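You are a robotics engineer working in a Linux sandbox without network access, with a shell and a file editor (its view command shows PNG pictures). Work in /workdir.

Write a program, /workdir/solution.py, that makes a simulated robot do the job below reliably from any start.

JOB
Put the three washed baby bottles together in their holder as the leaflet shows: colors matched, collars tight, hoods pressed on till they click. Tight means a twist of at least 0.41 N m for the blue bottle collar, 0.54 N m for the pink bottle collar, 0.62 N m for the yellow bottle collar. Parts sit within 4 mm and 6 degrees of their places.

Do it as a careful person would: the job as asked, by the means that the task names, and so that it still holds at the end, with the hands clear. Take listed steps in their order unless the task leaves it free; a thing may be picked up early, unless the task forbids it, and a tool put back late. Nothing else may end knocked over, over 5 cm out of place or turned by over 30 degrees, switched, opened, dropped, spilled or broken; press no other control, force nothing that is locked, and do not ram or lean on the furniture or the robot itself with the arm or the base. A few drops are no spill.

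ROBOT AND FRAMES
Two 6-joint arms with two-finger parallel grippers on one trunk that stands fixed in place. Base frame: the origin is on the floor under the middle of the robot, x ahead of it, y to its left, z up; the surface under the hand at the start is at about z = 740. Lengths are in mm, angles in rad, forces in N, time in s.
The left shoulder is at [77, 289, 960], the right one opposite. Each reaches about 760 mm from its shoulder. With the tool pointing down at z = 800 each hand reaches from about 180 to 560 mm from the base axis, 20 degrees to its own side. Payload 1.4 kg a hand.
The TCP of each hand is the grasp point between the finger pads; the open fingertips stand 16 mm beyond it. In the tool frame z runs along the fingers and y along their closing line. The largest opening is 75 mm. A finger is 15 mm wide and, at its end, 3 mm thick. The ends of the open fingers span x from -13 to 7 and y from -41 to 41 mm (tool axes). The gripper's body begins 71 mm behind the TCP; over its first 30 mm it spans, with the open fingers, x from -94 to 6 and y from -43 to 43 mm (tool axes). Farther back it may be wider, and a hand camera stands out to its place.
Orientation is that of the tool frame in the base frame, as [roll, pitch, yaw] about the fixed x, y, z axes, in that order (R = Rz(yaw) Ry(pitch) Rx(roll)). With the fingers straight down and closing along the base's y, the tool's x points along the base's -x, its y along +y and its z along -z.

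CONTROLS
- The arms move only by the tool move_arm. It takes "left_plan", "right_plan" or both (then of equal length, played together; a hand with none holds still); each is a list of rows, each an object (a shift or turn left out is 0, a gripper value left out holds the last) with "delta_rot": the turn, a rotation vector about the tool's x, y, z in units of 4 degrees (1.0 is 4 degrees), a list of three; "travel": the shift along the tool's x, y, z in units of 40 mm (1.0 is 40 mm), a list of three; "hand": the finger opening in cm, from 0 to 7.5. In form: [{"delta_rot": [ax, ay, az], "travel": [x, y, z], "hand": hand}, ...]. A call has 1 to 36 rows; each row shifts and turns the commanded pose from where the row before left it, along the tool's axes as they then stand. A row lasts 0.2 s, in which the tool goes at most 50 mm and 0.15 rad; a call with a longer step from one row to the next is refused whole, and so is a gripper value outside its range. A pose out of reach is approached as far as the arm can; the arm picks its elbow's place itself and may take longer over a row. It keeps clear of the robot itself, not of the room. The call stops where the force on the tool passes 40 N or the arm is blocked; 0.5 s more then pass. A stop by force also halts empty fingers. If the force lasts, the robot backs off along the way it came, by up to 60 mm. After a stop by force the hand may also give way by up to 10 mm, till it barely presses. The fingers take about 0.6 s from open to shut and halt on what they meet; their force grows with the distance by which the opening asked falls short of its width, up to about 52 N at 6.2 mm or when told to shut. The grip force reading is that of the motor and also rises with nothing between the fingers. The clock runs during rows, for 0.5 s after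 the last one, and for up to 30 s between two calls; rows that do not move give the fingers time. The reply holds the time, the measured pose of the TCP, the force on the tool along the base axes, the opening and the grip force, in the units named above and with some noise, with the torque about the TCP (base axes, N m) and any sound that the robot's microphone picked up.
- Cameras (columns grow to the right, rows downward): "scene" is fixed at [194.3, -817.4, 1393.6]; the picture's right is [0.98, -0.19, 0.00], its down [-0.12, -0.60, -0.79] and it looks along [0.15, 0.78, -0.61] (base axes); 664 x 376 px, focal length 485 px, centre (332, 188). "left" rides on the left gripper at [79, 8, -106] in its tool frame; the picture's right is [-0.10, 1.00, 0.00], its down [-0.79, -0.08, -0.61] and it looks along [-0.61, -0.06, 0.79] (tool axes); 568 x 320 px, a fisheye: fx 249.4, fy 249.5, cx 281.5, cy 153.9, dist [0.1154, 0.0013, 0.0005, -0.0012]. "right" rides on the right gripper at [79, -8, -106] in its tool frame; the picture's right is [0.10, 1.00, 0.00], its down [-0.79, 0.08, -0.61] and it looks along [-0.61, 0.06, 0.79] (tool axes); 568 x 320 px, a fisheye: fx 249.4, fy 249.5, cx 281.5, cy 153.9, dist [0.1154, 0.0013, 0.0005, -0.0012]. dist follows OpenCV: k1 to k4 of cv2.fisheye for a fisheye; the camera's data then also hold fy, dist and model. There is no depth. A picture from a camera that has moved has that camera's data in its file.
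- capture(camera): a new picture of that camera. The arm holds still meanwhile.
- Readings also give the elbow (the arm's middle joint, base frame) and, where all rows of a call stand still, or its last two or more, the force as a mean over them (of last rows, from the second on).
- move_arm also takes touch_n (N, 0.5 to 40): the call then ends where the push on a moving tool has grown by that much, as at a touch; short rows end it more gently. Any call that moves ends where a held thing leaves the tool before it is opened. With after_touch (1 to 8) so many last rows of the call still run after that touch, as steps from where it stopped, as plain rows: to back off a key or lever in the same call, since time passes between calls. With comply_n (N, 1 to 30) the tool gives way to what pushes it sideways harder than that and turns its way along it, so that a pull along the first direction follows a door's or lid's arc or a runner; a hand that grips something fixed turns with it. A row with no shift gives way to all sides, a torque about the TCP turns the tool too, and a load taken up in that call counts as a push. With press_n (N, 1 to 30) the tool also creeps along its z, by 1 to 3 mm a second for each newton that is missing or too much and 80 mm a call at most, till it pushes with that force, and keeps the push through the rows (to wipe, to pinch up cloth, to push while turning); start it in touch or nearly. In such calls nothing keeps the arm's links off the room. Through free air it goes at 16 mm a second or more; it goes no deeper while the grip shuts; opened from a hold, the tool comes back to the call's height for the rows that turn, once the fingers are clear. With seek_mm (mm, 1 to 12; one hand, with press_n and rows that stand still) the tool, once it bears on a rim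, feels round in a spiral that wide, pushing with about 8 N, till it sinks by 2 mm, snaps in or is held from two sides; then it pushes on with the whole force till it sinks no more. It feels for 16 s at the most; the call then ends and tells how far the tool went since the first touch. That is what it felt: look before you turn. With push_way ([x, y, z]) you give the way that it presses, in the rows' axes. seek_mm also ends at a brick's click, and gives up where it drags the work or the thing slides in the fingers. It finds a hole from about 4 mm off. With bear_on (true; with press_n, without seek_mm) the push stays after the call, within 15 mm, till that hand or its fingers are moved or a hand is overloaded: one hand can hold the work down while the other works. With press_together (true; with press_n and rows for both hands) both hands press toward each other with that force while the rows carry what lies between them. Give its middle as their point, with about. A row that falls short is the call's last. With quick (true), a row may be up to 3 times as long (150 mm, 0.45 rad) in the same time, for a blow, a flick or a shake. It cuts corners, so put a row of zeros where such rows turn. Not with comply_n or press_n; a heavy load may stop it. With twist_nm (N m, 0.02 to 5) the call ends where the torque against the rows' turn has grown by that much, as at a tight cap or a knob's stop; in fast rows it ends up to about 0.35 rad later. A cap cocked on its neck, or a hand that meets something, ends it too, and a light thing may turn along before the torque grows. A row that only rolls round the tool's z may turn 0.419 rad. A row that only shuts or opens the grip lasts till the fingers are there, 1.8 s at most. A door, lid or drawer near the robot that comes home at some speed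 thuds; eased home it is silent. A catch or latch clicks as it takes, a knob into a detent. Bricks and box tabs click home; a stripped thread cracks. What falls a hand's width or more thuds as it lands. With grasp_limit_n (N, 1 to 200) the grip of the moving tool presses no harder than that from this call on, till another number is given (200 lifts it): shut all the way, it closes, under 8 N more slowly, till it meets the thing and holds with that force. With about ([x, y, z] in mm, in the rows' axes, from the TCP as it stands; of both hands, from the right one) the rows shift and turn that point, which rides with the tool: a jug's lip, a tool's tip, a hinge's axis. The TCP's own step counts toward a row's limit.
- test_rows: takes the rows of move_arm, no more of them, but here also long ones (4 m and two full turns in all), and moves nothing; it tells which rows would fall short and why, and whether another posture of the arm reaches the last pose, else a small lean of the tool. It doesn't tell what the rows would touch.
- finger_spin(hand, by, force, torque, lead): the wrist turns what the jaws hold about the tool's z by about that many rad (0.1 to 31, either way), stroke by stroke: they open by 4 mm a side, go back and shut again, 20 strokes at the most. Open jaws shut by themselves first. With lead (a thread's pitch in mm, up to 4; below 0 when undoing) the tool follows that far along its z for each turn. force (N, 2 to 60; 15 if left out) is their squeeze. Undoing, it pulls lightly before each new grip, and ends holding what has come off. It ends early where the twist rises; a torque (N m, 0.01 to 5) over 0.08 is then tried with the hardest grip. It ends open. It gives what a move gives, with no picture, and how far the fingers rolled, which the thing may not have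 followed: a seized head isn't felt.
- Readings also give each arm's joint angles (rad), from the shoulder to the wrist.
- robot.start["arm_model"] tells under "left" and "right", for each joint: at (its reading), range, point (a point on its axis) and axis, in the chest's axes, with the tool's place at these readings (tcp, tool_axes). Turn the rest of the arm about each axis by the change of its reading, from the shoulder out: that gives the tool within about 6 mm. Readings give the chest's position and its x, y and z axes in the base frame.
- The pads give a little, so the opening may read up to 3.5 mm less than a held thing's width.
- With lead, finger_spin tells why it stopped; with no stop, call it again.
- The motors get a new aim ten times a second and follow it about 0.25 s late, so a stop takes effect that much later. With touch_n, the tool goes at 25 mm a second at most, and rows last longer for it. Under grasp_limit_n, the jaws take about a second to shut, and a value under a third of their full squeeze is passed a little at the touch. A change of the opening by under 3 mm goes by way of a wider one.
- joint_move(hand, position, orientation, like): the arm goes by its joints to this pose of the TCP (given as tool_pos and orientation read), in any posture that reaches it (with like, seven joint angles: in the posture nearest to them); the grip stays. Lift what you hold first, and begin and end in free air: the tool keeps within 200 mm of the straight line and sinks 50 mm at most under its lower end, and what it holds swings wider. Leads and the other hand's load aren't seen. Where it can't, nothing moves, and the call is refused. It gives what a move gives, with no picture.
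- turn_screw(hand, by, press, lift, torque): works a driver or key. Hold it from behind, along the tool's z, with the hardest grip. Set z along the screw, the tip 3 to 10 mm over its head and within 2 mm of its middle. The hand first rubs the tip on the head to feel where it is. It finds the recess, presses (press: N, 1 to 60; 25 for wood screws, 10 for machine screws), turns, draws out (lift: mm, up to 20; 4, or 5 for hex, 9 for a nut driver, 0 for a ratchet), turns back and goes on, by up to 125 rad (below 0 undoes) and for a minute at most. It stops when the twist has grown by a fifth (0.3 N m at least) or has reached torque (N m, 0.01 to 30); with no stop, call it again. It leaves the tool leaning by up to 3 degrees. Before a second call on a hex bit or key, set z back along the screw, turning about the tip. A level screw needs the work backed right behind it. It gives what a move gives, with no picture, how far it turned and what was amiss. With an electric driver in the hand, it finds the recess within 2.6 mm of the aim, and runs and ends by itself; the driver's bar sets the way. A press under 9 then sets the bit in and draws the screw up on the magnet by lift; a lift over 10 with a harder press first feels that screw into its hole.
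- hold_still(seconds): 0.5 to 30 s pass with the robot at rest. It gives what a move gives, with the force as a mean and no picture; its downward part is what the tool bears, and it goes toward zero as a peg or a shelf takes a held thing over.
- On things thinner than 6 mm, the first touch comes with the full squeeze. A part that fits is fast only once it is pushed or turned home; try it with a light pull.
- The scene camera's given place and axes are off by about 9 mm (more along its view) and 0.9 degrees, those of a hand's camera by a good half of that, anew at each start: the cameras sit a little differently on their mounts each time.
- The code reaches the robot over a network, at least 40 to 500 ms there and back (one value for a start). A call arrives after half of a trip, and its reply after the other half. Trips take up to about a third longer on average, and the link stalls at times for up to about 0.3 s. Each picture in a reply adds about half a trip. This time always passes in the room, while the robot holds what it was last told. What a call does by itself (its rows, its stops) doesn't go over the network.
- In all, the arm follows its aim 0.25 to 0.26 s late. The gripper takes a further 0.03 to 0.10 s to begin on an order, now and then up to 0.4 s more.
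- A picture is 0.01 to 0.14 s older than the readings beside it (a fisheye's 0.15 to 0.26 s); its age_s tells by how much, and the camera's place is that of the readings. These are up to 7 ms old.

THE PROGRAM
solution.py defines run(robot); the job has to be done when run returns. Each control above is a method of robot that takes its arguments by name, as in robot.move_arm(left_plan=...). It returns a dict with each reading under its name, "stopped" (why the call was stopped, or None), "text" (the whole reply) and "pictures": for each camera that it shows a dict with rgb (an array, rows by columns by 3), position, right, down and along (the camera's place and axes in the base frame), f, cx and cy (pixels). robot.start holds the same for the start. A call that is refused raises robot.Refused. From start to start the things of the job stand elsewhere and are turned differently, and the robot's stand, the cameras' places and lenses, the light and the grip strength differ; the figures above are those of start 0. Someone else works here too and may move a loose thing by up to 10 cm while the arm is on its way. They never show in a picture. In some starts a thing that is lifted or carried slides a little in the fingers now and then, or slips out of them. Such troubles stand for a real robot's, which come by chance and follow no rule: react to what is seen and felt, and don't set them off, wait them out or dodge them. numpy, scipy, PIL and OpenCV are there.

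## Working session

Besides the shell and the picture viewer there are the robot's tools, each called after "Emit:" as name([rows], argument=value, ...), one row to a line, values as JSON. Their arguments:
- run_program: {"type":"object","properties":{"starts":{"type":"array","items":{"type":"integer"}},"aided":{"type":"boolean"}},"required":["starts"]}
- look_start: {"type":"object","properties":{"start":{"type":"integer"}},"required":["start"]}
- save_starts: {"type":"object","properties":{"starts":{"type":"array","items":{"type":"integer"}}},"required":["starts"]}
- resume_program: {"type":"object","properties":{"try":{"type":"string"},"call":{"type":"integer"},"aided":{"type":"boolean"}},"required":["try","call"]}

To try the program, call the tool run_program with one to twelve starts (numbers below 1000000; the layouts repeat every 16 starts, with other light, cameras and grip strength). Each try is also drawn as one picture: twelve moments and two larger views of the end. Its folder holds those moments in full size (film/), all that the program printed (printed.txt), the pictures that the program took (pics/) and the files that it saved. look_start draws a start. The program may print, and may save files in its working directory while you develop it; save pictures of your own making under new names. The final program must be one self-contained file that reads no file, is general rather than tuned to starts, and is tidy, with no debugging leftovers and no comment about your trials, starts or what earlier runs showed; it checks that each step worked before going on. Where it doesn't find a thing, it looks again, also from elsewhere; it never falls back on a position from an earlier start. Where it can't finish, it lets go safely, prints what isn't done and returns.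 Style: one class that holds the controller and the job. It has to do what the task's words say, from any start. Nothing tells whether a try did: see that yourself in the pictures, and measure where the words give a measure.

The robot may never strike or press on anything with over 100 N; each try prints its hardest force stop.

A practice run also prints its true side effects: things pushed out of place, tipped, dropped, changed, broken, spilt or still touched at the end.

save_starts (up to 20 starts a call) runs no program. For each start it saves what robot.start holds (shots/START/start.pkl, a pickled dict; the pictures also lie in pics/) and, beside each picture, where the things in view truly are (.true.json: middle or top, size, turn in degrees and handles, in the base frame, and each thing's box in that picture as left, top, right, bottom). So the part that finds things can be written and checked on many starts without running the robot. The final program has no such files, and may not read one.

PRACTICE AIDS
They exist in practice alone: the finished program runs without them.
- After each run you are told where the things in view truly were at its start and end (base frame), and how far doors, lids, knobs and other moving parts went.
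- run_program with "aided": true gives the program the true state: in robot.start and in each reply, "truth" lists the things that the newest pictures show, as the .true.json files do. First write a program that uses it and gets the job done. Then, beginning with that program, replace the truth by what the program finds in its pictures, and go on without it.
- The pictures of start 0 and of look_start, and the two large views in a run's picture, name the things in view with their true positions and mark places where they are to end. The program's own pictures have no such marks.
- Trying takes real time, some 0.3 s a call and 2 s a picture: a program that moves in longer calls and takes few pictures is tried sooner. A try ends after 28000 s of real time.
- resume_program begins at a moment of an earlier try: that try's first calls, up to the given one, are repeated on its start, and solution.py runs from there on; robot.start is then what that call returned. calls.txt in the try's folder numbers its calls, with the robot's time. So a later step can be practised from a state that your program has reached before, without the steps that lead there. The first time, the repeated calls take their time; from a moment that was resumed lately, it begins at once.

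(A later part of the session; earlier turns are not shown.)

```bash
cd /workdir; cat src/e_parts.py
```

```text
    # ---------------------------------------------------------------- parts

    @staticmethod
    def make_shape(kind):
        table = np.array(PROFILES[kind], float)
        corners = table[:, :2]
        sides = np.roll(corners, -1, 0) - corners
        normals = unit(sides[:, ::-1] * [1, -1])
        solid = np.zeros((480, 160), np.uint8)
        cv2.fillPoly(solid, [np.int32((corners + [0, 1]) * 64)], 1, shift=4)
        return SimpleNamespace(
            corners=corners, sides=sides, normals=normals, lined=table[:, 2] > 0, solid=solid.astype(bool),
            convex=(np.roll(normals, 1, 0) * sides).sum(1) < 0, radius=corners[:, 0].max(), height=corners[:, 1].max())

    def add_part(self, kind, colour, pose, spread, parent=None):
        """A part whose pose is given in its parent's frame: another part, an arm's tool, or the table's."""
        part = Thing(kind=kind, colour=colour, shape=self.shapes.get(kind), parent=parent, local=pose,
                     unknowns=self.add_unknowns(np.zeros(6), spread), place=None, seated=False, tried=Counter(),
                     turned=0.0, tight=False, clicked=False, slot=0.0)
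        (self.parts if part.shape else self.stands).append(part)
        return part

    def locate(self, thing, view=None):
        """The pose of a part or a tool, and how its shift and turn depend on the unknowns."""
        if thing is None:
            return np.eye(4), np.zeros((6, len(self.mean)))
        if hasattr(thing, "mount"):
            return self.true_tool(view.postures[thing.name] if view else self.posture(thing))
        base, slope = self.locate(thing.parent, view)
        pose = base @ displaced(thing.local, self.mean[thing.unknowns])
        slope = carry(pose[:3, 3] - base[:3, 3]) @ slope
        slope[:, thing.unknowns] += both(base[:3, :3])
        return pose, slope

    def pose(self, thing, view=None):
        return self.locate(thing, view)[0]

    def attach(self, part, parent):
        """Lets the part ride with another parent from where it is now."""
        (pose, slope), (base, base_slope) = self.locate(part), self.locate(parent)
        slope = both(base[:3, :3].T) @ (slope - carry(pose[:3, 3] - base[:3, 3]) @ base_slope)
        shared = slope @ self.cov
        shared[:, part.unknowns] = shared @ slope.T
        self.cov[part.unknowns], self.cov[:, part.unknowns] = shared, shared.T
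        self.mean[part.unknowns] = 0
        part.parent, part.local = parent, inv(base) @ pose

    def loosen(self, part, spread):
        """Allows for a shift and turn of the part, along its parent's axes, that nothing has measured."""
        self.cov[part.unknowns, part.unknowns] += np.square(spread)

    def put(self, part, parent, pose, spread):
        """Forgets what was known of the part's pose."""
        part.parent, part.local = parent, pose
        self.forget(part.unknowns, spread)

    def local(self, part):
        return displaced(part.local, self.mean[part.unknowns])

    def pin(self, part, foot, axis, spread):
        """Learns that the part has this foot and axis in its parent's frame."""
        slope, now = np.zeros((6, len(self.mean))), self.local(part)
        slope[:, part.unknowns] = np.eye(6)
        self.learn(slope, np.r_[foot - now[:3, 3], leaning(now[:3, 2], axis)], np.diag(np.square(spread)))

    def chain_of(self, part):
        """The part and the things on the table that carry it."""
        return [part] + (self.chain_of(part.parent) if hasattr(part.parent, "kind") else [])

    def disturb(self, part, size):
        """Allows for the part, and what carries it, having been pushed by about size."""
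        for each in self.chain_of(part):
            if each.parent is None:
                self.loosen(each, size * np.array([1, 1, 0, 0, 0, 0 if each.shape else 0.008]))
            elif hasattr(each.parent, "mount"):
                self.loosen(each, size * np.array([1, 0, 1, 0, 0.02, 0]))
            elif each.kind != "cup":
                self.loosen(each, min(size, 1) * np.array([0.4, 0.4, 0.2, 0.004, 0.004, 0]))

    # ---------------------------------------------------------------- outlines

    @staticmethod
    def behind_solid(shape, eye, points):
        """Which points a round solid hides from eye, all in the solid's frame."""
        ways = unit(eye - points)
        nearest = ((EZ * shape.height / 2 - points) * ways).sum(1)
        size = np.hypot(shape.radius, shape.height / 2)
        along = np.maximum(nearest - size, 0)[:, None] + np.r_[0.7:8:0.7, 8:2 * size:2]
        probes = points[:, None] + ways[:, None] * along[..., None]
        rows = np.clip(probes[..., 2] * 4 + 4.5, 0, 479).astype(int)
        return shape.solid[rows, np.minimum(np.hypot(probes[..., 0], probes[..., 1]) * 4 + 0.5, 159).astype(int)].any(1)

    def outline(self, shape, eye, spacing):
        """Points of the edges that a round solid shows to eye, and their directions, in its own frame."""
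        (radii, heights), (outward, upward) = shape.corners.T, shape.normals.T
        distance, rise = np.hypot(eye[0], eye[1]), upward * (eye[2] - heights) - outward * radii
        counts = (2 * np.pi * radii / spacing).astype(int)
        corner = np.repeat(np.arange(len(counts)), counts)
        around = np.concatenate([(np.arange(count) + 0.5) * 2 * np.pi / max(count, 1) for count in counts])
        ahead, before = (outward[k] * distance * np.cos(around) + rise[k] > 0 for k in (corner, corner - 1))
        shown = (ahead ^ before) & shape.convex[corner] | ahead & before & shape.lined[corner]
        corner, around = corner[shown], around[shown]
        rows = [np.c_[shape.corners[corner], around, np.zeros((len(corner), 2)),
                      unit(shape.normals[corner] + shape.normals[corner - 1])]]
        for k in np.nonzero(outward * distance > abs(rise))[0]:
            cosine = -rise[k] / (outward[k] * distance)
            count = int(norm(shape.sides[k]) / spacing * np.sqrt(1 - cosine ** 2) + 0.7)
            rows += [np.r_[shape.corners[k] + shape.sides[k] * (i + 0.5) / count, way * np.arccos(cosine),
                           unit(shape.sides[k]), shape.normals[k]][None] for i in range(count) for way in (1, -1)]
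        rows = np.vstack(rows)
        around = rows[:, 2] + np.arctan2(eye[1], eye[0])
        spokes = np.c_[np.cos(around), np.sin(around), 0 * around]
        points, ways, normals = (spokes * rows[:, [k]] + EZ * rows[:, [k + 1]] for k in (0, 3, 5))
        ways += np.cross(EZ, spokes) * (norm(ways, axis=1, keepdims=True) == 0)
        seen = ~self.behind_solid(shape, eye, points + 0.35 * normals)
        return points[seen], ways[seen]

    def in_sight(self, view, camera, points, ignore=()):
        """Which points lie in the picture with no hand and no other part before them."""
        eye = camera[:3, 3]
        seen = self.inside(view, self.project(view, camera, points))
        seen &= ~(self.behind_hands(view, eye, points) | self.behind_rack(eye, points))
        middle = points.mean(0)
        size = norm(points - middle, axis=1).max()
        for part in self.parts:
            if seen.any() and part not in ignore:
                pose = self.pose(part, view)
                centre = apply(pose, EZ * part.shape.height / 2) - eye
                nearest = np.clip(centre @ (middle - eye) / norm(middle - eye) ** 2, 0, 1) * (middle - eye)
                if norm(centre - nearest) < size + np.hypot(part.shape.radius, part.shape.height / 2):
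                    to_part = inv(pose)
                    seen &= ~self.behind_solid(part.shape, apply(to_part, eye), apply(to_part, points))
        return seen

    def expected_edges(self, view, shape, pose, ignore):
        """The outline in the picture: pixels, their normals, and how they move with the part's shift and turn."""
        camera = self.camera(view)
        eye = apply(inv(pose), camera[:3, 3])
        pixel = norm(eye - EZ * shape.height / 2) / view.focal[0]
        if not self.inside(view, self.project(view, camera, apply(pose, EZ * shape.height / 2)), -shape.height / pixel):
            return None
        points, ways = self.outline(shape, eye, max(2.0, 2.5 * pixel))
        points, ways = apply(pose, points), ways @ pose[:3, :3].T
        seen = self.in_sight(view, camera, points, ignore)
        if seen.sum() < 10:
            return None
        points, pixels = points[seen], self.project(view, camera, points[seen])
        by_shift = np.stack([self.project(view, camera, points + 0.1 * axis) - pixels for axis in np.eye(3)], -1) * 10
        normals = unit(np.einsum("nij,nj->ni", by_shift, ways[seen]))[:, ::-1] * [1, -1]
        across = np.einsum("ni,nij->nj", normals, by_shift)
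        return SimpleNamespace(view=view, pixels=pixels, normals=normals, by_shift=by_shift, pixel=pixel,
                               slope=np.c_[across, np.cross(points - pose[:3, 3], across)], share=seen.mean())

    def find_edges(self, edges, reach):
        """Notes how far off, along each normal, the picture has an edge, and how clear it is."""
        steps = np.arange(-reach - 2, reach + 2.1, 0.5)
        lines = edges.pixels[:, None] + edges.normals[:, None] * steps[:, None]
        sideways = (edges.normals[:, ::-1] * [1, -1])[:, None]
        colours = sum(self.sample(edges.view.image, lines + k * sideways) for k in (-1, 0, 1)) / 3
        change = norm(gaussian_filter1d(colours, 1.2, axis=1, order=1) @ OPPONENTS, axis=2)
        change /= np.sqrt(colours.mean((1, 2)) + 0.02)[:, None]
        peaks = np.zeros_like(change)
        peaks[:, 4:-4] = change[:, 4:-4] * (change[:, 4:-4] >= np.maximum(change[:, 3:-5], change[:, 5:-3]))
        best = np.clip((np.sqrt(peaks) * np.exp(-0.5 * (steps / reach) ** 2)).argmax(1), 1, len(steps) - 2)
        low, top, high = (change[np.arange(len(best)), best + k] for k in (-1, 0, 1))
        edges.offsets = steps[best] + 0.25 * (low - high) / np.minimum(low - 2 * top + high, -1e-6)
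        edges.clarity = np.minimum(peaks[np.arange(len(best)), best] / 0.02, 1)

    def agreement(self, edges, shifts):
        """For each shift of the part, how many outline points lie on an edge of their direction."""
        x, y = edges.normals.T
        pixels = edges.pixels + (shifts @ edges.by_shift.reshape(-1, 3).T).reshape(len(shifts), -1, 2)
        return self.sample(edges.view.grain, pixels).reshape(len(shifts), -1) @ np.c_[x * x - y * y, 2 * x * y].ravel()

    def fit(self, views, shape, pose, cov, ignore=()):
        """The shift and turn, likely under cov, that lays a part's outline on the pictures' edges."""
        def expect(twist):
            found = (self.expected_edges(view, shape, displaced(pose, twist), ignore) for view in views)
            return [edges for edges in found if edges]

        outlines = expect(np.zeros(6))
        if not outlines:
            return None
        variances, axes = np.linalg.eigh(cov[:3, :3])
        step = max(1.3 * np.median([edges.pixel for edges in outlines]), np.prod(np.sqrt(variances)) ** (1 / 3) / 3)
        counts = np.minimum(2.5 * np.sqrt(variances) // step, 12)
        grid = np.array(list(product(*(np.arange(-count, count + 1) for count in counts)))) * step
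        score = sum(self.agreement(edges, grid @ axes.T) for edges in outlines)
        score = score / sum(len(edges.pixels) for edges in outlines) - 0.008 * (grid ** 2 / variances).sum(1)
        twist = cov[:, :3] @ inv(cov[:3, :3]) @ axes @ grid[score.argmax()]
        for reach in (4, 3, 2):
            outlines = expect(twist)
            if not outlines:
                return None
            for edges in outlines:
                self.find_edges(edges, reach)
                edges.offsets += edges.slope @ twist
            for _ in range(5):
                for edges in outlines:
                    edges.miss = edges.offsets - edges.slope @ twist
                    edges.trust = edges.clarity / (1 + (edges.miss * 4 / reach) ** 2) / (0.6 + len(edges.miss) / 100)
                twist = np.linalg.solve(inv(cov) + sum(e.slope.T * e.trust @ e.slope for e in outlines),
                                        sum(e.slope.T @ (e.trust * e.offsets) for e in outlines))
        for edges in outlines:
            edges.match = self.agreement(edges, np.zeros((1, 3)))[0] / len(edges.pixels)
        match = np.average([edges.match for edges in outlines], weights=[len(edges.pixels) for edges in outlines])
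        return SimpleNamespace(twist=twist, pose=displaced(pose, twist), outlines=outlines, match=match)

    def relative(self, view, part):
        """The part's pose, and how it depends on the unknowns as seen from the view's camera."""
        (pose, slope), (camera, camera_slope) = self.locate(part, view), self.true_camera(view.posture)
        return pose, slope - carry(pose[:3, 3] - camera[:3, 3]) @ camera_slope, pose[:3, 3] - camera[:3, 3]

    def sight(self, view, part):
        """Looks for the part near its expected place and learns from it.

        Gives how well its outline matched, 1 being usual, or None if it is out of sight."""
        pose, slope, ray = self.relative(view, part)
        cov, usual = slope @ self.cov @ slope.T, USUAL_MATCH[part.kind]
        found = self.fit([view], part.shape, pose, cov + np.diag(np.square([1, 1, 1, 0.006, 0.006, 0.006])), [part])
        if not found or len(found.outlines[0].pixels) < 25 or found.outlines[0].share < 0.15:
            return None
        if found.match < 0.7 * usual:
            slack = [5, 5, 5, 0.08, 0.08, 0.08] if self.carrier(part) else [5, 5, 1.5, 0.01, 0.01, 0.01]
            other = self.fit([view], part.shape, pose, cov + np.diag(np.square(slack)), [part])
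            if other and other.match > max(0.75 * usual, found.match + 0.25 * usual):
                found = other
        if found.match > 0.55 * usual:
            edges = found.outlines[0]
            root = np.linalg.cholesky(edges.slope.T * edges.trust @ edges.slope + 1e-6 * np.eye(6)).T
            blur = np.diag(np.square([0.1 + 0.15 * edges.pixel] * 3 + [0.01] * 3))
            blur[:3, :3] += np.outer(ray, ray) * (0.005 + 0.2 * edges.pixel / part.shape.radius) ** 2
            centred = root @ carry(-pose[:3, 2] * part.shape.height / 2)
            surprise = np.linalg.solve(root.T, edges.slope.T @ (edges.trust * edges.offsets))
            noise = np.eye(6) + centred @ blur @ centred.T
            if surprise @ inv(root @ cov @ root.T + noise) @ surprise > 20:
                size, jitter = max(1, norm(found.twist[:3])), view.posture.jitter
                self.disturb(part, size)
                self.cov[jitter, jitter] += np.square(min(size, 3) / 600 * np.array([1, 1, 1, 2, 2, 0]))
            self.learn(root @ slope, surprise, noise)
        return found.match / usual

    def carrier(self, part):
        """The arm that carries the part, or None."""
        return self.chain_of(part)[-1].parent
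```

```bash
cd /workdir; cat src/f_search.py src/g_plan.py
```

```text
    # ---------------------------------------------------------------- finding things

    def unmasked(self, view):
        """A picture that is 1 where no hand is in the way."""
        if not hasattr(view, "mask"):
            height, width = view.image.shape[:2]
            pixels = np.stack(np.meshgrid(np.arange(2, width, 4), np.arange(2, height, 4)), -1)
            camera = self.camera(view)
            points = apply(camera, 300 * self.rays(view, pixels.reshape(-1, 2)))
            free = ~self.behind_hands(view, camera[:3, 3], points, margin=4).reshape(pixels.shape[:2])
            view.mask = cv2.resize(np.float32(free), (width, height))
            view.mask[[0, -1]] = view.mask[:, [0, -1]] = 0
        return view.mask

    def balance(self, views):
        """Notes each camera's colour cast, taking the brightest things that it saw for white."""
        for arm in self.arms.values():
            pixels = np.vstack([view.image[::3, ::3].reshape(-1, 3) for view in views if view.posture.arm is arm])
            pixels = pixels[pixels.max(1) < 0.97]
            bright = pixels[pixels.min(1) > np.percentile(pixels.min(1), 92)]
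            arm.white = np.median(bright / bright.mean(1, keepdims=True), 0)

    @staticmethod
    def likeness(view, kind, colour):
        """From 0 to 1, how much each pixel has the part's colour; glare shifts and pales a colour."""
        hue, saturation, value = cv2.split(cv2.cvtColor(view.image / view.posture.arm.white, cv2.COLOR_RGB2HSV))
        glare = 1 + np.clip(20 * view.image.max(2) - 18.5, 0, 1.5)
        off = ((hue - HUES[colour][0] + 180) % 360 - 180) / HUES[colour][1] / glare
        least, usual = SATURATION[kind]
        return (np.exp(-np.square(off * off)) * np.clip((saturation * glare - least) / (usual - least), 0, 1)
                * np.clip(value / 0.08 - 0.75, 0, 1))

    @staticmethod
    def floor_grid(area, step):
        x, y = np.meshgrid(*(np.arange(low, high, step) for low, high in area.T), indexing="ij")
        return np.dstack([x, y, np.full_like(x, TABLE)])

    @staticmethod
    def peaks(score, count, apart):
        """Indices of the highest local peaks of a map."""
        tops = np.argwhere(score >= cv2.dilate(np.float32(score), np.ones((apart, apart), np.uint8)) - 1e-7)
        return [tuple(top) for top in tops[np.argsort(-score[tuple(tops.T)])[:count]]]

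    def colour_votes(self, views, kind, colour, feet):
        """For a grid of places of an upright part, the share of the pictures that show its colours there."""
        votes, voters = np.zeros((2, len(SPOTS[kind]), *feet.shape[:2]))
        for view in views:
            camera = self.camera(view)
            toward = camera[:3, 3] - feet
            level, nearness = unit(toward * [1, 1, 0]), np.minimum(1, (350 / norm(toward, axis=2)) ** 2)
            like = self.likeness(view, kind, colour)
            for k, (radius, height, coloured) in enumerate(SPOTS[kind]):
                pixels = self.project(view, camera, feet + radius * level + height * EZ)
                weight = self.sample(self.unmasked(view), pixels) * nearness
                votes[k] += weight * abs(1 - coloured - self.sample(like, pixels))
                voters[k] += weight
        shares = votes / (voters + 0.3)
        coloured = np.array(SPOTS[kind])[:, 2] > 0
        return np.float32(shares[coloured].mean(0) * np.minimum(1, 2 * shares[~coloured].min(0, initial=1)))

    def best_views(self, views, point, count=5):
        def merit(view):
            camera = self.camera(view)
            pixels = self.project(view, camera, point + 15 * np.vstack([np.eye(3), -np.eye(3)]))
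            return self.sample(self.unmasked(view), pixels[None]).mean() ** 2 / norm(point - camera[:3, 3])
        return sorted(views, key=merit, reverse=True)[:count]

    def crowded(self, kind, pose):
        """Whether a known part already fills this place."""
        shape = self.shapes[kind]
        middle = apply(pose, EZ * shape.height / 2)
        return any(norm((apply(self.pose(part), EZ * part.shape.height / 2) - middle)[:2])
                   < 0.7 * (shape.radius + part.shape.radius)
                   for part in self.parts if not self.carrier(part))

    def search(self, views, kind, colour, area):
        """Fits of upright parts of this kind and colour in the pictures, each with a merit of up to about 1."""
        feet = self.floor_grid(area, 4.0) + STAND.get(kind, 0) * EZ
        votes = self.colour_votes(views, kind, colour, feet)
        score = cv2.GaussianBlur(votes, (0, 0), 1.5) - cv2.GaussianBlur(votes, (0, 0), 8)
        found, tried = [], 0
        for top in self.peaks(score, 20, 13):
            pose = frame(np.eye(3), feet[top])
            if score[top] < 0.08 or tried > 2 + 2 * self.wanted[kind, colour] or self.crowded(kind, pose):
                continue
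            tried += 1
            spread = [6, 6, 1.5 if self.parts else 5, 0.003, 0.003, 0.003]
            fit = self.fit(self.best_views(views, apply(pose, EZ * SPOTS[kind][0][1])), self.shapes[kind], pose,
                           np.diag(np.square(spread)))
            if fit:
                fit.kind, fit.colour = kind, colour
                fit.votes = self.colour_votes(views, kind, colour, fit.pose[None, None, :3, 3])[0, 0]
                fit.merit = fit.match / USUAL_MATCH[kind] * min(1, fit.votes / 0.45) ** 0.5
                found.append(fit)
        return found

    def rim_votes(self, views, feet):
        """For a grid of places 2 mm apart, how clearly the pictures show a cup's rim round each."""
        rims = feet + (self.shapes["cup"].height - 1) * EZ
        grain, voters = np.zeros((*rims.shape[:2], 2)), np.full(rims.shape[:2], 0.5)
        for view in views:
            camera = self.camera(view)
            pixels = self.project(view, camera, rims)
            weight = self.sample(self.unmasked(view), pixels) * np.minimum(
                1, (300 / norm(rims - camera[:3, 3], axis=2)) ** 3)
            grain += weight[..., None] * self.grain(self.sample(view.image, pixels))
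            voters += weight
        across, down = np.meshgrid(*[np.arange(-36, 37, 2.0)] * 2)
        ring = (abs(np.hypot(across, down) - 29) < 3) * (across + 1j * down) ** 2 / (across ** 2 + down ** 2 + 1e-9)
        return sum(cv2.filter2D(np.float32(grain[..., k] / voters), -1, part / abs(ring).sum())
                   for k, part in enumerate((ring.real, ring.imag)))

    def search_holder(self, views, area):
        """The pose of the holder, found as three cups or their bottles in a row, its x to the left; or None."""
        feet, rest = self.floor_grid(area, 2.0), HEIGHTS["bottle"][2]
        rims, maps, marks = self.rim_votes(views, feet), [], []
        for colour, way in zip(COLOURS, (1, 0, -1)):
            filled = self.cups and self.on(self.cups[colour], "bottle")
            maps.append(cv2.GaussianBlur(self.colour_votes(views, "bottle", colour, feet + rest * EZ), (0, 0), 3) / 2
                        if filled else rims)
            marks.append(("bottle" if filled else "cup", np.array([way * CUP_PITCH, 0, rest if filled else 0])))
        headings = np.arange(0, np.pi, 0.025)
        rows = np.array([sum(
            cv2.warpAffine(votes, np.c_[np.eye(2), -foot[0] / 2 * np.array([np.sin(heading), np.cos(heading)])],
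                           votes.shape[::-1]) for votes, (_, foot) in zip(maps, marks)) for heading in headings])
        top = self.peaks(rows.max(0), 1, 3)[0]
        pose = frame(rot(headings[rows[:, top[0], top[1]].argmax()] * EZ), feet[top])
        fits = [self.fit(self.best_views(views, apply(pose, foot + 30 * EZ)), self.shapes[kind],
                         pose @ frame(np.eye(3), foot), np.diag(np.square([4, 4, 1, 0.003, 0.003, 0.003])),
                         self.riders(self.holder) if self.holder else ()) for kind, foot in marks]
        return pose if np.median([fit.match if fit else 0 for fit in fits]) > 0.4 else None

    def adopt(self, fit):
        """Takes a part that a search has found into the filter."""
        pose = frame(np.eye(3), [*fit.pose[:2, 3], TABLE + STAND.get(fit.kind, 0)])
        spread = [3, 3, 0.3, 0.002, 0.002, 0.002]
        stack = next((each for each in self.lost if (each[0].kind, each[0].colour) == (fit.kind, fit.colour)), None)
        if stack:
            self.lost.remove(stack)
            self.parts += stack
            self.put(stack[0], None, pose, spread)
        part = stack[0] if stack else self.add_part(fit.kind, fit.colour, pose, spread)
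        self.wanted -= Counter([(fit.kind, fit.colour)])
        for edges in fit.outlines:
            self.sight(edges.view, part)

    def pick_out(self, views, area, least, colours=HUES):
        """Adopts the best fits of the parts still wanted; one far from the other parts counts for less."""
        fits = [fit for kind, colour in self.wanted if colour in colours
                for fit in self.search(views, kind, colour, area)]
        for fit in fits:
            away = min((norm((self.pose(part) - fit.pose)[:2, 3]) for part in self.parts), default=0)
            fit.merit -= np.interp(away, [130, 230], [0, 0.2])
        for fit in sorted(fits, key=lambda fit: -fit.merit):
            if fit.merit > least and self.wanted[fit.kind, fit.colour] and not self.crowded(fit.kind, fit.pose):
                self.adopt(fit)

    def adopt_holder(self, views, pose):
        spread = [4, 4, 0.3, 0.002, 0.002, 0.04]
        if self.holder:
            self.put(self.holder, None, pose, spread)
        else:
            self.holder = self.add_part("holder", None, pose, spread)
            self.cups = {colour: self.add_part("cup", colour, frame(np.eye(3), way * CUP_PITCH * EX),
                                               [0.05] * 3 + [1e-4] * 3, self.holder)
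                         for colour, way in zip(COLOURS, (1, 0, -1))}
        self.holder.seated = True
        for cup in self.cups.values():
            self.confirm(views, self.on(cup, "bottle") or cup)

    def adopt_rack(self):
        """The rack stands under the vents that were found at its height."""
        vents = [part for part in self.parts if part.kind == "vent" and part.parent is None]
        if not vents or self.wanted["vent", "green"]:
            return
        feet = np.array([self.pose(vent)[:2, 3] for vent in vents])
        along = self.pose(self.rack)[:2, 0] if self.rack else np.array([1.0, 0])
        if len(vents) > 1:
            line = np.linalg.svd(feet - feet.mean(0))[2][0]
            along = line * np.copysign(1, line @ along)
        middle = feet.mean(0) - along * np.mean([vent.slot for vent in vents])
        pose, spread = frame(rot(np.arctan2(along[1], along[0]) * EZ), [*middle, TABLE]), [0.01] * 3 + [1e-4] * 3
        self.rack = self.rack or self.add_part("rack", None, pose, spread)
        self.put(self.rack, None, pose, spread)
        for vent in vents:
            self.attach(vent, self.rack)
            vent.slot = vent.local[0, 3]

    def confirm(self, views, part):
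        """Learns from the best pictures of a part; False if they show that it is not there."""
        middle = apply(self.pose(part), EZ * part.shape.height / 2)
        matches = [self.sight(view, part) for view in self.best_views(views, middle)]
        return np.median([match for match in matches if match is not None] or [1]) > 0.55

    def identify(self, views, area=WORK_AREA, least=0.7):
        """Adopts what the pictures show of the things that are wanted, the surest first."""
        self.pick_out(views, area, 0.85, ("blue", "pink", "green"))
        for merit in sorted({0.85, 0.7, least}, reverse=True):
            self.pick_out(views, area, merit)
        if not (self.holder and self.holder.seated):
            pose = self.search_holder(views, area)
            if pose is not None:
                self.adopt_holder(views, pose)
        self.adopt_rack()

    # ---------------------------------------------------------------- planning

    def riders(self, thing):
        """The thing and all parts that it carries."""
        return [thing] + [rider for part in self.parts if part.parent is thing for rider in self.riders(part)]

    def obstacles(self, ignore=()):
        """Rounded blocks on the table, as rows of x, y, heading, half length, half width, rounding and top."""
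        carried = [part for arm in self.arms.values() for part in self.riders(arm)]
        rows = []
        for part in self.parts + self.stands:
            pose = self.pose(part)
            if part in ignore or part in carried:
                continue
            if part.shape:
                half = pose[:3, 2] * part.shape.height / 2
                middle, sideways = pose[:3, 3] + half, norm(pose[:2, 2])
                rows.append([*middle[:2], np.arctan2(half[1], half[0]), norm(half[:2]), 0, part.shape.radius,
                             middle[2] + abs(half[2]) + part.shape.radius * sideways])
            else:
                length, width, height = BLOCKS[part.kind]
                rows.append([*pose[:2, 3], np.arctan2(pose[1, 0], pose[0, 0]), length, width, 0, TABLE + height])
        return np.array(rows + self.surroundings + ROBOT_STAND)

    def note_surroundings(self):
        """The free table lies among the parts; the neighbours' work stands on either side of them."""
        feet = np.float32([self.pose(part)[:2, 3] for part in self.parts])
        self.ground = cv2.convexHull(feet)
        self.surroundings = [[500, y, 0, 500, 300, 0, 830] for y in (feet[:, 1].max() + 380, feet[:, 1].min() - 380)]

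    def balls(self, arm, opening, load=True):
        """Balls, in the tool's frame, that fill the hand, and what it carries."""
        finger = FINGER_BALLS + [0, opening / 2, 0, 0]
        balls = [finger, finger * [1, -1, 1, 1], BODY_BALLS]
        for part in self.riders(arm)[1:] if load else ():
            rim = [(part.shape.radius * np.cos(angle), part.shape.radius * np.sin(angle), height)
                   for angle in np.arange(8) * np.pi / 4 for height in (0, part.shape.height)]
            balls.append(np.c_[apply(inv(self.tool(arm)) @ self.pose(part), rim), np.zeros(len(rim))])
        return np.vstack(balls)

    @staticmethod
    def gaps(pose, balls, obstacles):
        """For each ball and obstacle, the room between them sideways and upward."""
        points = apply(pose, balls[:, :3])
        x, y, heading, length, width, rounding, top = obstacles.T
        local = ((points[:, 0] + 1j * points[:, 1])[:, None] - x - 1j * y) * np.exp(-1j * heading)
        aside = np.hypot(np.maximum(abs(local.real) - length, 0), np.maximum(abs(local.imag) - width, 0))
        return aside - rounding - balls[:, 3:], points[:, 2:] - top - balls[:, 3:]

    @staticmethod
    def grasp_pose(kind, foot, heading, tilt):
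        lowest, depth = GRASPS[kind][:2]
        pose = hand_pose(foot + EZ * (lowest + (14.5 - depth) * np.cos(tilt) + 4 * np.sin(tilt)), heading, tilt)
        return shifted(pose, -depth * pose[:3, 2])

    @staticmethod
    def bearing(arm, point):
        return np.arctan2(point[1] - arm.points[0, 1], point[0] - arm.points[0, 0])

    def ease(self, arm, pose, balls, obstacles, rise):
        """Up to 1, how well the hand fits at pose and rise above it; below 0 it collides or cannot reach."""
        leeway = min(self.leeway(arm, pose), self.leeway(arm, raised(pose, rise)))
        if leeway < 0:
            return leeway - 1
        aside, above = self.gaps(pose, balls, obstacles)
        over_table = apply(pose, BODY_BALLS[-1, :3])[2] - BODY_BALLS[-1, 3] - TABLE
        return min(1, leeway / 0.1, np.maximum(aside - 1, 2.5 * above).min() / 18, (over_table + 7) / 18)

    def obstacles_to_come(self, ignore):
        """The obstacles as they will be with the bottles in the holder."""
        bottles = [[*self.pose(cup)[:2, 3], 0, 0, 0, 26, TABLE + 120] for cup in self.cups.values()]
        return np.vstack([self.obstacles(ignore), bottles])

    def approaches(self, kind, foot, rise, obstacles, rock=0.0):
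        """For each hand and tilt, headings from which a part at foot might be held, and the ease of each."""
        def ease(heading):
            pose = self.grasp_pose(kind, foot, heading, tilt)
            poses = [pose] + [turned(pose, -rock * pose[:3, 1], foot)] * (rock > 0)
            return min(self.ease(arm, each, balls, obstacles, rise) for each in poses)

        table = {}
        for (hand, arm), tilt in product(self.arms.items(), TILTS):
            balls, headings = self.balls(arm, GRASPS[kind][2], load=False), self.bearing(arm, foot) + SWINGS
            table[hand, tilt] = headings, np.array([ease(heading) for heading in headings])
        return table

    def best_approaches(self, *where):
        return {way: (ease[best], headings[best])
                for way, (headings, ease) in self.approaches(*where).items()
                for best in [(ease - 0.12 * abs(SWINGS)).argmax()]}

    def handle_of(self, part):
        """A bottle with its collar screwed on is held by the collar."""
        collar = self.on(part, "collar")
        return collar if collar and collar.turned else part

    def handle_height(self, part):
        return 0 if self.handle_of(part) is part else HEIGHTS["collar"][3]

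    def ways_from(self, part, obstacles=None):
        """For each hand and tilt, the ease and heading for taking a part; a way that was tried counts for less."""
        handle = self.handle_of(part)
        ways = self.best_approaches(handle.kind, self.pose(handle)[:3, 3], self.rise_over(handle),
                                    self.obstacles(self.stack_of(part)) if obstacles is None else obstacles)
        return {way: (ease - 0.15 * handle.tried[way], heading) for way, (ease, heading) in ways.items()}

    def ways_to(self, part, place):
        clear, _, rest, _ = HEIGHTS[part.kind]
        foot = apply(self.pose(place), (rest + self.handle_height(part)) * EZ)
        return self.best_approaches(self.handle_of(part).kind, foot, clear - rest + 15,
                                    self.obstacles(self.stack_of(place)), WAYS_IN[part.kind][0][2])

    def rise_over(self, part):
        """How far a hand must rise from gripping the part to be clear of its stack."""
        top = max(self.pose(each)[2, 3] + each.shape.height for each in self.stack_of(part))
        return top - self.pose(part)[2, 3] - GRASPS[part.kind][0] + 16

    def stack_of(self, part):
        """The parts that stand or lie on one axis with this one."""
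        while getattr(part.parent, "shape", None):
            part = part.parent
        return self.riders(part)

    @staticmethod
    def route(sources, targets):
        """The best hand and tilt for both ends of a move."""
        def merit(way):
            eases = sources[way][0], targets[way][0]
            return min(eases) + 0.1 * sum(eases) - 0.3 * abs(way[1] - 0.5)
        way = max(sources, key=merit)
        return SimpleNamespace(hand=way[0], tilt=way[1], take=sources[way][1], give=targets[way][1], merit=merit(way),
                               ease=min(sources[way][0], targets[way][0]))

    def within_reach(self, arm, pose):
        inward = unit((arm.points[0] - pose[:3, 3]) * [1, 1, 0])
        way = np.sign(norm((arm.points[0] - pose[:3, 3])[:2]) - 270)
        tries = (shifted(pose, way * inward * distance) for distance in range(0, 120, 4))
        return next((each for each in tries if self.leeway(arm, each) > 0.025), pose)

    def lifted(self, pose, balls, obstacles):
        """The pose raised until the balls are clear of all that stands below and close beside them."""
        aside, above = self.gaps(pose, balls, obstacles)
        return raised(pose, (14 - above[aside < 14]).max(initial=0))

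    def way_over(self, arm, goal, opening):
        """Poses that lead the hand and its load up, round the arm's base over all things, and down to goal."""
        start, pivot = self.tool(arm), arm.points[0]
        obstacles, balls = self.obstacles(), self.balls(arm, opening)
        swing = self.bearing(arm, goal[:3, 3]) - self.bearing(arm, start[:3, 3])
        end, span = turned(goal, -swing * EZ, pivot), norm((goal - start)[:2, 3])
        count = int(max(span / 28, (norm(rotvec(end[:3, :3] @ start[:3, :3].T)) + abs(swing)) / 0.1)) + 2
        path = [self.lifted(turned(blend(start, end, share), swing * share * EZ, pivot), balls, obstacles)
                for share in np.linspace(0, 1, count)]
        ends = [self.within_reach(arm, path[0]), self.within_reach(arm, path[-1])]
        if span > 60:
            path = [raised(pose, max(0, CRUISE - (apply(pose, balls[:, :3])[:, 2] - balls[:, 3]).min()))
                    for pose in path]
        heights = np.array([self.lifted(self.within_reach(arm, pose), balls, obstacles)[2, 3] for pose in path])
        heights = np.minimum(np.maximum.accumulate(heights), np.maximum.accumulate(heights[::-1])[::-1])
        path = [self.within_reach(arm, raised(pose, height - pose[2, 3])) for pose, height in zip(path, heights)]
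        return [ends[0], *path, ends[1], goal]
```

```bash
cd /workdir; cat src/h_handle.py
```

```text
    # ---------------------------------------------------------------- handling

    def travel(self, arm, goal, opening=None):
        """Moves the hand over everything to goal."""
        if arm.calls > 12:
            self.start_afresh(arm)
        arm.parked, arm.opening = False, opening or arm.opening
        width = max(opening or 0, self.read(arm, "gripper_width"))
        self.move(arm, *self.way_over(arm, goal, width), opening=opening)

    def park(self, arm):
        if not arm.parked:
            self.travel(arm, hand_pose(np.array(PARKING) * [1, arm.side, 1], 0.3 * arm.side, 0.3))
            arm.parked = True

    def load(self, arm):
        return next((part for part in self.parts if part.parent is arm), None)

    def near(self, point, distance=110):
        return [part for part in self.parts if norm((self.pose(part)[:3, 3] - point)[:2]) < distance]

    def inspect(self, arm, needed, others=(), unsteady=2):
        """Takes a picture and learns from the parts in it; those needed must be where they are expected."""
        if arm.gripped and not self.holds(arm):
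            raise Mishap(f"the {arm.gripped.kind} slipped from the fingers")
        view = self.look(arm, unsteady)
        for part in dict.fromkeys(each for each in others if each not in needed):
            self.sight(view, part)
        for part in needed:
            match = self.sight(view, part)
            if match is not None and match < 0.55:
                self.doubt = part
                raise Mishap(f"the {part.colour} {part.kind} is not where it was")

    def holds(self, arm):
        return self.read(arm, "gripper_width") > GRASPS[arm.gripped.kind][3] - 4

    def close_on(self, arm, part):
        """Shuts the fingers on a part; if they catch its brim, once more a little higher."""
        width = self.grip(arm, 0)
        if width > GRASPS[part.kind][3] + 3.5:
            self.move(arm, raised(self.tool(arm), 3.5), step=6, opening=arm.opening)
            self.disturb(part, 1)
            width = self.grip(arm, 0)
        if abs(width - GRASPS[part.kind][3]) > 3.5:
            self.disturb(part, 3)
            self.doubt = part
            raise Mishap(f"the fingers closed to {width:.0f} mm on the {part.kind}")
        arm.gripped = part

    def take_over(self, arm, part):
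        """Notes that the hand carries the part, centred between its fingers."""
        self.disturb(part, 0.7)
        self.attach(part, arm)
        part.seated = False
        self.loosen(part, [1.2, 2, 1.2, 0.02, 0.02, 0.02])
        self.pin(part, part.local[:3, 3] * [1, 0, 1], unit(part.local[:3, 2] * [1, 0, 1]),
                 [99, 0.4, 99, 0.004, 9, 0.004])

    def reach_for(self, arm, part, heading, tilt, deeper=0.0):
        """Brings the open fingers round a standing part."""
        def goal(rise=0.0):
            return raised(self.grasp_pose(part.kind, self.pose(part)[:3, 3], heading, tilt), rise - deeper)

        self.park(self.arms[OTHER[arm.name]])
        part.tried[arm.name, tilt] += 1
        rise, arm.tilt = self.rise_over(part) + deeper, tilt
        self.travel(arm, goal(rise), GRASPS[part.kind][2])
        self.inspect(arm, [part], self.near(self.pose(part)[:3, 3]))
        self.move(arm, goal(rise - 10), goal(), step=12)
        self.inspect(arm, [part])
        self.settle(arm, goal())

    def fetch(self, part, place, route):
        """Picks up a part that is meant for place."""
        arm, handle = self.arms[route.hand], self.handle_of(part)
        self.reach_for(arm, handle, route.take, route.tilt)
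        self.pick_up(arm, part, place)

    def pick_up(self, arm, part, place):
        rise = 20 + (0 if part.parent is None else 50 if part.kind == "vent" else 25)
        self.close_on(arm, self.handle_of(part))
        self.take_over(arm, part)
        part.place = place
        self.inspect(arm, [part], unsteady=4)
        self.move(arm, self.within_reach(arm, raised(self.tool(arm), rise)), step=12)

    def holding_at(self, arm, target, heading):
        """The hand's pose at which the part that it carries has the target's foot and axis."""
        held, pose = inv(self.tool(arm)) @ self.pose(self.load(arm)), hand_pose(0, heading, arm.tilt)
        axes = rot(leaning(pose[:3, :3] @ held[:3, 2], target[:3, 2])) @ pose[:3, :3]
        return frame(axes, target[:3, 3] - axes @ held[:3, 3])

    def height_in(self, part, place):
        return apply(inv(self.pose(place)), self.pose(part)[:3, 3])[2]

    def insert(self, arm, part, place, heading):
        """Lowers a carried part into or onto its place until it rests there; the hand keeps hold of it."""
        def goal(ahead, height, tilt, aside=(0, 0)):
            pose, axes = self.pose(place), rot(heading * EZ)
            foot = apply(pose, height * EZ) + axes @ [ahead + aside[0], aside[1], 0]
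            return self.holding_at(arm, frame(rot(-tilt * axes[:, 1]) @ pose[:3, :3], foot), heading)

        def check(*needed, unsteady=2):
            self.inspect(arm, needed, self.near(self.pose(place)[:3, 3]) + self.riders(part), unsteady)

        (clear, most, _, _), (hover, *way_in) = HEIGHTS[part.kind], WAYS_IN[part.kind]
        self.travel(arm, goal(0, clear + 16, 0))
        check(part, place)
        descent = [goal(-1, height, 0) for height in (clear + 6, hover[1] + 6) if hover[1] < clear]
        for aside in ((0, 0), (0, 0), (-1.5, 0), (0, 1.5), (0, -1.5), (1.5, 0)):
            self.move(arm, *descent, goal(*hover, aside), step=10, turn=0.08)
            check(part)
            self.move(arm, goal(*hover, aside), *(goal(*step, aside) for step in way_in), 3, 0, step=5, turn=0.08)
            self.disturb(place, 0.4)
            self.disturb(part, 0.3)
            if self.height_in(part, place) < most + 1:
                check(part, unsteady=4)
                if self.height_in(part, place) < most:
                    return
            self.disturb(place, 1)
            self.disturb(part, 1.2)
            descent = [goal(0, hover[1], 0)]
        raise Mishap(f"the {part.colour} {part.kind} does not go in")

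    def press_home(self, arm, hood):
        clicks = self.clicks
        for force in (20, 30):
            self.move(arm, force, 0)
            hood.clicked = self.clicks > clicks
            if hood.clicked:
                return

    def withdraw(self, arm, part):
        """Lifts the open hand off a stack and looks at the part that it has left there."""
        top = max(self.pose(each)[2, 3] + each.shape.height for each in self.stack_of(part))
        self.move(arm, self.within_reach(arm, raised(self.tool(arm), top + 25 - self.tool(arm)[2, 3])), step=15)
        self.inspect(arm, [part], self.stack_of(part))

    def is_in(self, part):
        """Whether a part has gone into or onto its place; vent and nipple have play until the collar is on."""
        local, play = self.local(part), 5.5 if part.kind in ("vent", "nipple") else 3.5
        return norm(local[:2, 3]) < play and local[2, 3] < HEIGHTS[part.kind][1] and norm(local[:2, 2]) < 0.09

    def sits_right(self, part):
        return self.is_in(part) and (part.kind != "hood" or part.clicked or self.local(part)[2, 3] < 108.6)

    def leave_in(self, arm, part, place):
        """Lets go of a part that rests in its place, a hood after pressing it home."""
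        clicks = self.clicks
        if part.kind == "hood":
            self.press_home(arm, part)
        self.let_go(arm)
        height = HEIGHTS[part.kind][3 if part.clicked else 2]
        self.attach(part, place)
        self.loosen(part, [0.7, 0.7, 1.5, 0.02, 0.02, 0])
        self.disturb(place, 1.5 if part.kind == "hood" else 0.4)
        self.pin(part, height * EZ, EZ, [0.5 if part.kind == "bottle" else 1.5] * 2 + [1.5, 0.02, 0.02, 9])
        self.withdraw(arm, part)
        part.clicked = part.kind == "hood" and (part.clicked or self.clicks > clicks)
        part.seated = self.sits_right(part)
        if not part.seated:
            self.doubt = part
            raise Mishap(f"the {part.colour} {part.kind} does not sit right")
        part.tried.clear()
        if part.kind != "collar":
            self.pin(part, HEIGHTS[part.kind][3] * EZ, EZ, [99, 99, 0.3, 0.008, 0.008, 9])

    def press_again(self, hood, route):
        arm, bottle = self.arms[route.hand], hood.parent
        self.reach_for(arm, hood, route.take, route.tilt)
        self.close_on(arm, hood)
        self.leave_in(arm, hood, bottle)

    def free_spot(self, part, sources, targets):
        """The route to a free place among the parts from which the part is easily taken on to targets."""
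        grid, obstacles = self.floor_grid(WORK_AREA, 15.0).reshape(-1, 3), self.obstacles_to_come(self.riders(part))
        grid = grid[[cv2.pointPolygonTest(self.ground, tuple(point[:2]), False) > 0 for point in grid]]
        room = self.gaps(np.eye(4), np.c_[grid, 0 * grid[:, 0]], obstacles)[0].min(1)
        handle, routes = self.handle_of(part), []
        while room.max() > part.shape.radius + 15 and len(routes) < 8:
            spot = grid[(np.minimum(room, 70) - 0.02 * norm(grid - TWIST_PLACE, axis=1)).argmax()]
            ways = self.best_approaches(handle.kind, spot + self.handle_height(part) * EZ, 45, obstacles)
            route, onward = self.route(sources, ways), self.route(ways, targets)
            route.spot, route.merit, route.ease = spot, min(route.merit, onward.merit), min(route.ease, onward.ease)
            routes.append(route)
            room = np.where(norm(grid - spot, axis=1) < 60, 0, room)
        if not routes:
            raise Unfinished(f"there is no free place for the {part.colour} {part.kind}")
        return max(routes, key=lambda route: route.merit)

    def set_down(self, arm, part, targets):
        """Stands a carried part on the table."""
        route = self.free_spot(part, {(arm.name, arm.tilt): (1, None)}, targets)
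        spot = route.spot
        self.travel(arm, self.holding_at(arm, frame(np.eye(3), spot + 25 * EZ), route.give))
        self.inspect(arm, [part], self.near(spot, 160))
        self.move(arm, self.holding_at(arm, frame(np.eye(3), spot), route.give), 3, 0, step=6)
        self.let_go(arm)
        part.tried.clear()
        self.put(part, None, frame(np.eye(3), [*self.pose(part)[:2, 3], TABLE]), [2, 2, 0.3, 0.002, 0.002, 0.002])
        self.withdraw(arm, part)

    def deliver(self, arm):
        """Takes the carried part to its place, or to the table if its turn has not come or this hand cannot."""
        part = self.load(arm)
        targets = self.ways_to(part, part.place)
        ease, heading = targets[arm.name, arm.tilt]
        if part.kind == "vent" or ease > 0 and (part.kind == "bottle") == (part.place.kind == "cup"):
            self.insert(arm, part, part.place, heading)
            self.leave_in(arm, part, part.place)
        else:
            self.set_down(arm, part, targets)

    # ---------------------------------------------------------------- collars

    def stroke_plan(self, collar):
        """The hand, tilt and falling run of headings for the longest stroke round a collar on its bottle."""
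        options = []
        for (hand, tilt), (headings, ease) in self.approaches(
                "collar", self.pose(collar)[:3, 3] - 4 * EZ, 55, self.obstacles(self.stack_of(collar))).items():
            for first, last in combinations(range(len(headings)), 2):
                span, least = headings[last] - headings[first], ease[first:last + 1].min()
                if least > 0 and span < 1.7:
                    merit = span * min(1, least / 0.6) - 0.5 * abs(tilt - 0.5) - 0.1 * abs(SWINGS[[first, last]].sum())
                    options.append((merit, self.arms[hand], tilt, headings[first:last + 1][::-1]))
        if not options:
            raise Unfinished(f"no hand can turn the {collar.colour} collar")
        return max(options, key=lambda option: option[0])[1:]

    def run_down(self, collar):
        """Screws a collar down in the holder, stroke by stroke, pushing so that the bottle stays.

        Gives the arm, whose open fingers are still round the collar."""
        arm, tilt, headings = self.stroke_plan(collar)
        span = headings[0] - headings[-1]
        self.reach_for(arm, collar, headings[0], tilt, deeper=2)
        for _ in range(int(22 / span)):
            if collar.turned > 8 and self.local(collar)[2, 3] < HEIGHTS["collar"][3] + 0.8:
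                return arm
            self.close_on(arm, collar)
            start, foot = self.tool(arm), self.pose(collar)[:3, 3]
            self.move(arm, 12, *[turned(start, (heading - headings[0]) * EZ, foot) for heading in headings[1:]], 0,
                      step=20, turn=0.2)
            arm.gripped, collar.turned = None, collar.turned + span
            self.disturb(collar, 0.8)
            self.loosen(collar, [0, 0, 0.6, 0, 0, 0])
            self.move(arm, *[self.grasp_pose("collar", foot - 2 * EZ, heading, tilt) for heading in headings[-2::-1]],
                      step=20, turn=0.2, opening=arm.opening)
            self.inspect(arm, [collar], self.stack_of(collar))
            self.settle(arm, self.grasp_pose("collar", self.pose(collar)[:3, 3] - 2 * EZ, headings[0], tilt))
        if self.local(collar)[2, 3] > HEIGHTS["collar"][2] - 1.5:
            collar.seated, collar.turned = False, 0.0
        raise Mishap(f"the {collar.colour} collar does not run down its thread")

    def twist(self, bottle, upper, lower, angle):
        """Turns the collar's hand and the bottle's hand against each other; gives the twist between them."""
        aims = {}
        for arm, way in ((upper, -1), (lower, 1)):
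            axis = arm.aim @ inv(self.tool(arm)) @ self.pose(bottle)
            aims[arm.name] = [turned(arm.aim, way * angle * share * axis[:3, 2], axis[:3, 3])
                              for share in (0.35, 0.7, 1, 1, 1)]
        self.send(aims)
        return (self.read(upper, "moment") - self.read(lower, "moment"))[2] / 2

    def twist_tight(self, collar, upper, lower, heading):
        """Grips the body of the bottle that the upper hand holds by its collar, and twists as far as the arms go."""
        def grasp(back=0):
            return hand_pose(apply(self.pose(bottle), 40 * EZ), heading, 1.35) @ frame(np.eye(3), -back * EZ)

        bottle, twists, needed = collar.parent, [], TIGHT[collar.colour]
        self.travel(lower, grasp(110), 75)
        try:
            for back in (45, 0):
                self.inspect(lower, [bottle])
                self.move(lower, grasp(back), step=15)
            self.inspect(lower, [bottle])
            self.settle(lower, grasp())
            self.close_on(lower, bottle)
            while not collar.tight and len(twists) < 16:
                twists.append(self.twist(bottle, upper, lower, 0.04))
                collar.tight = twists[-1] > 2 * needed or sum(each > needed + 0.25 for each in twists) > 5
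            while twists and self.twist(bottle, upper, lower, -0.04) > 0.25:
                twists.pop()
        finally:
            lower.gripped = None
            self.send({upper.name: [self.slack(upper)] * 3, lower.name: [self.slack(lower)] * 3 + [75]})
            self.move(lower, self.tool(lower) @ frame(np.eye(3), -110 * EZ), step=25)
            self.disturb(bottle, 1)

    def tighten(self, collar):
        """The bottle turns in its cup, so it is lifted out and the collar is twisted tight against the other hand."""
        upper, bottle = self.run_down(collar), collar.parent
        lower, across = self.arms[OTHER[upper.name]], (1.6 if upper.name == "right" else -1.1)
        self.pick_up(upper, bottle, bottle.parent)
        for _ in range(8):
            self.travel(upper, self.holding_at(upper, frame(np.eye(3), TWIST_PLACE), across))
            self.inspect(upper, [bottle], self.riders(bottle))
            self.twist_tight(collar, upper, lower, -across)
            if collar.tight:
                return self.park(lower)
        raise Mishap(f"the {collar.colour} collar does not get tight")
```

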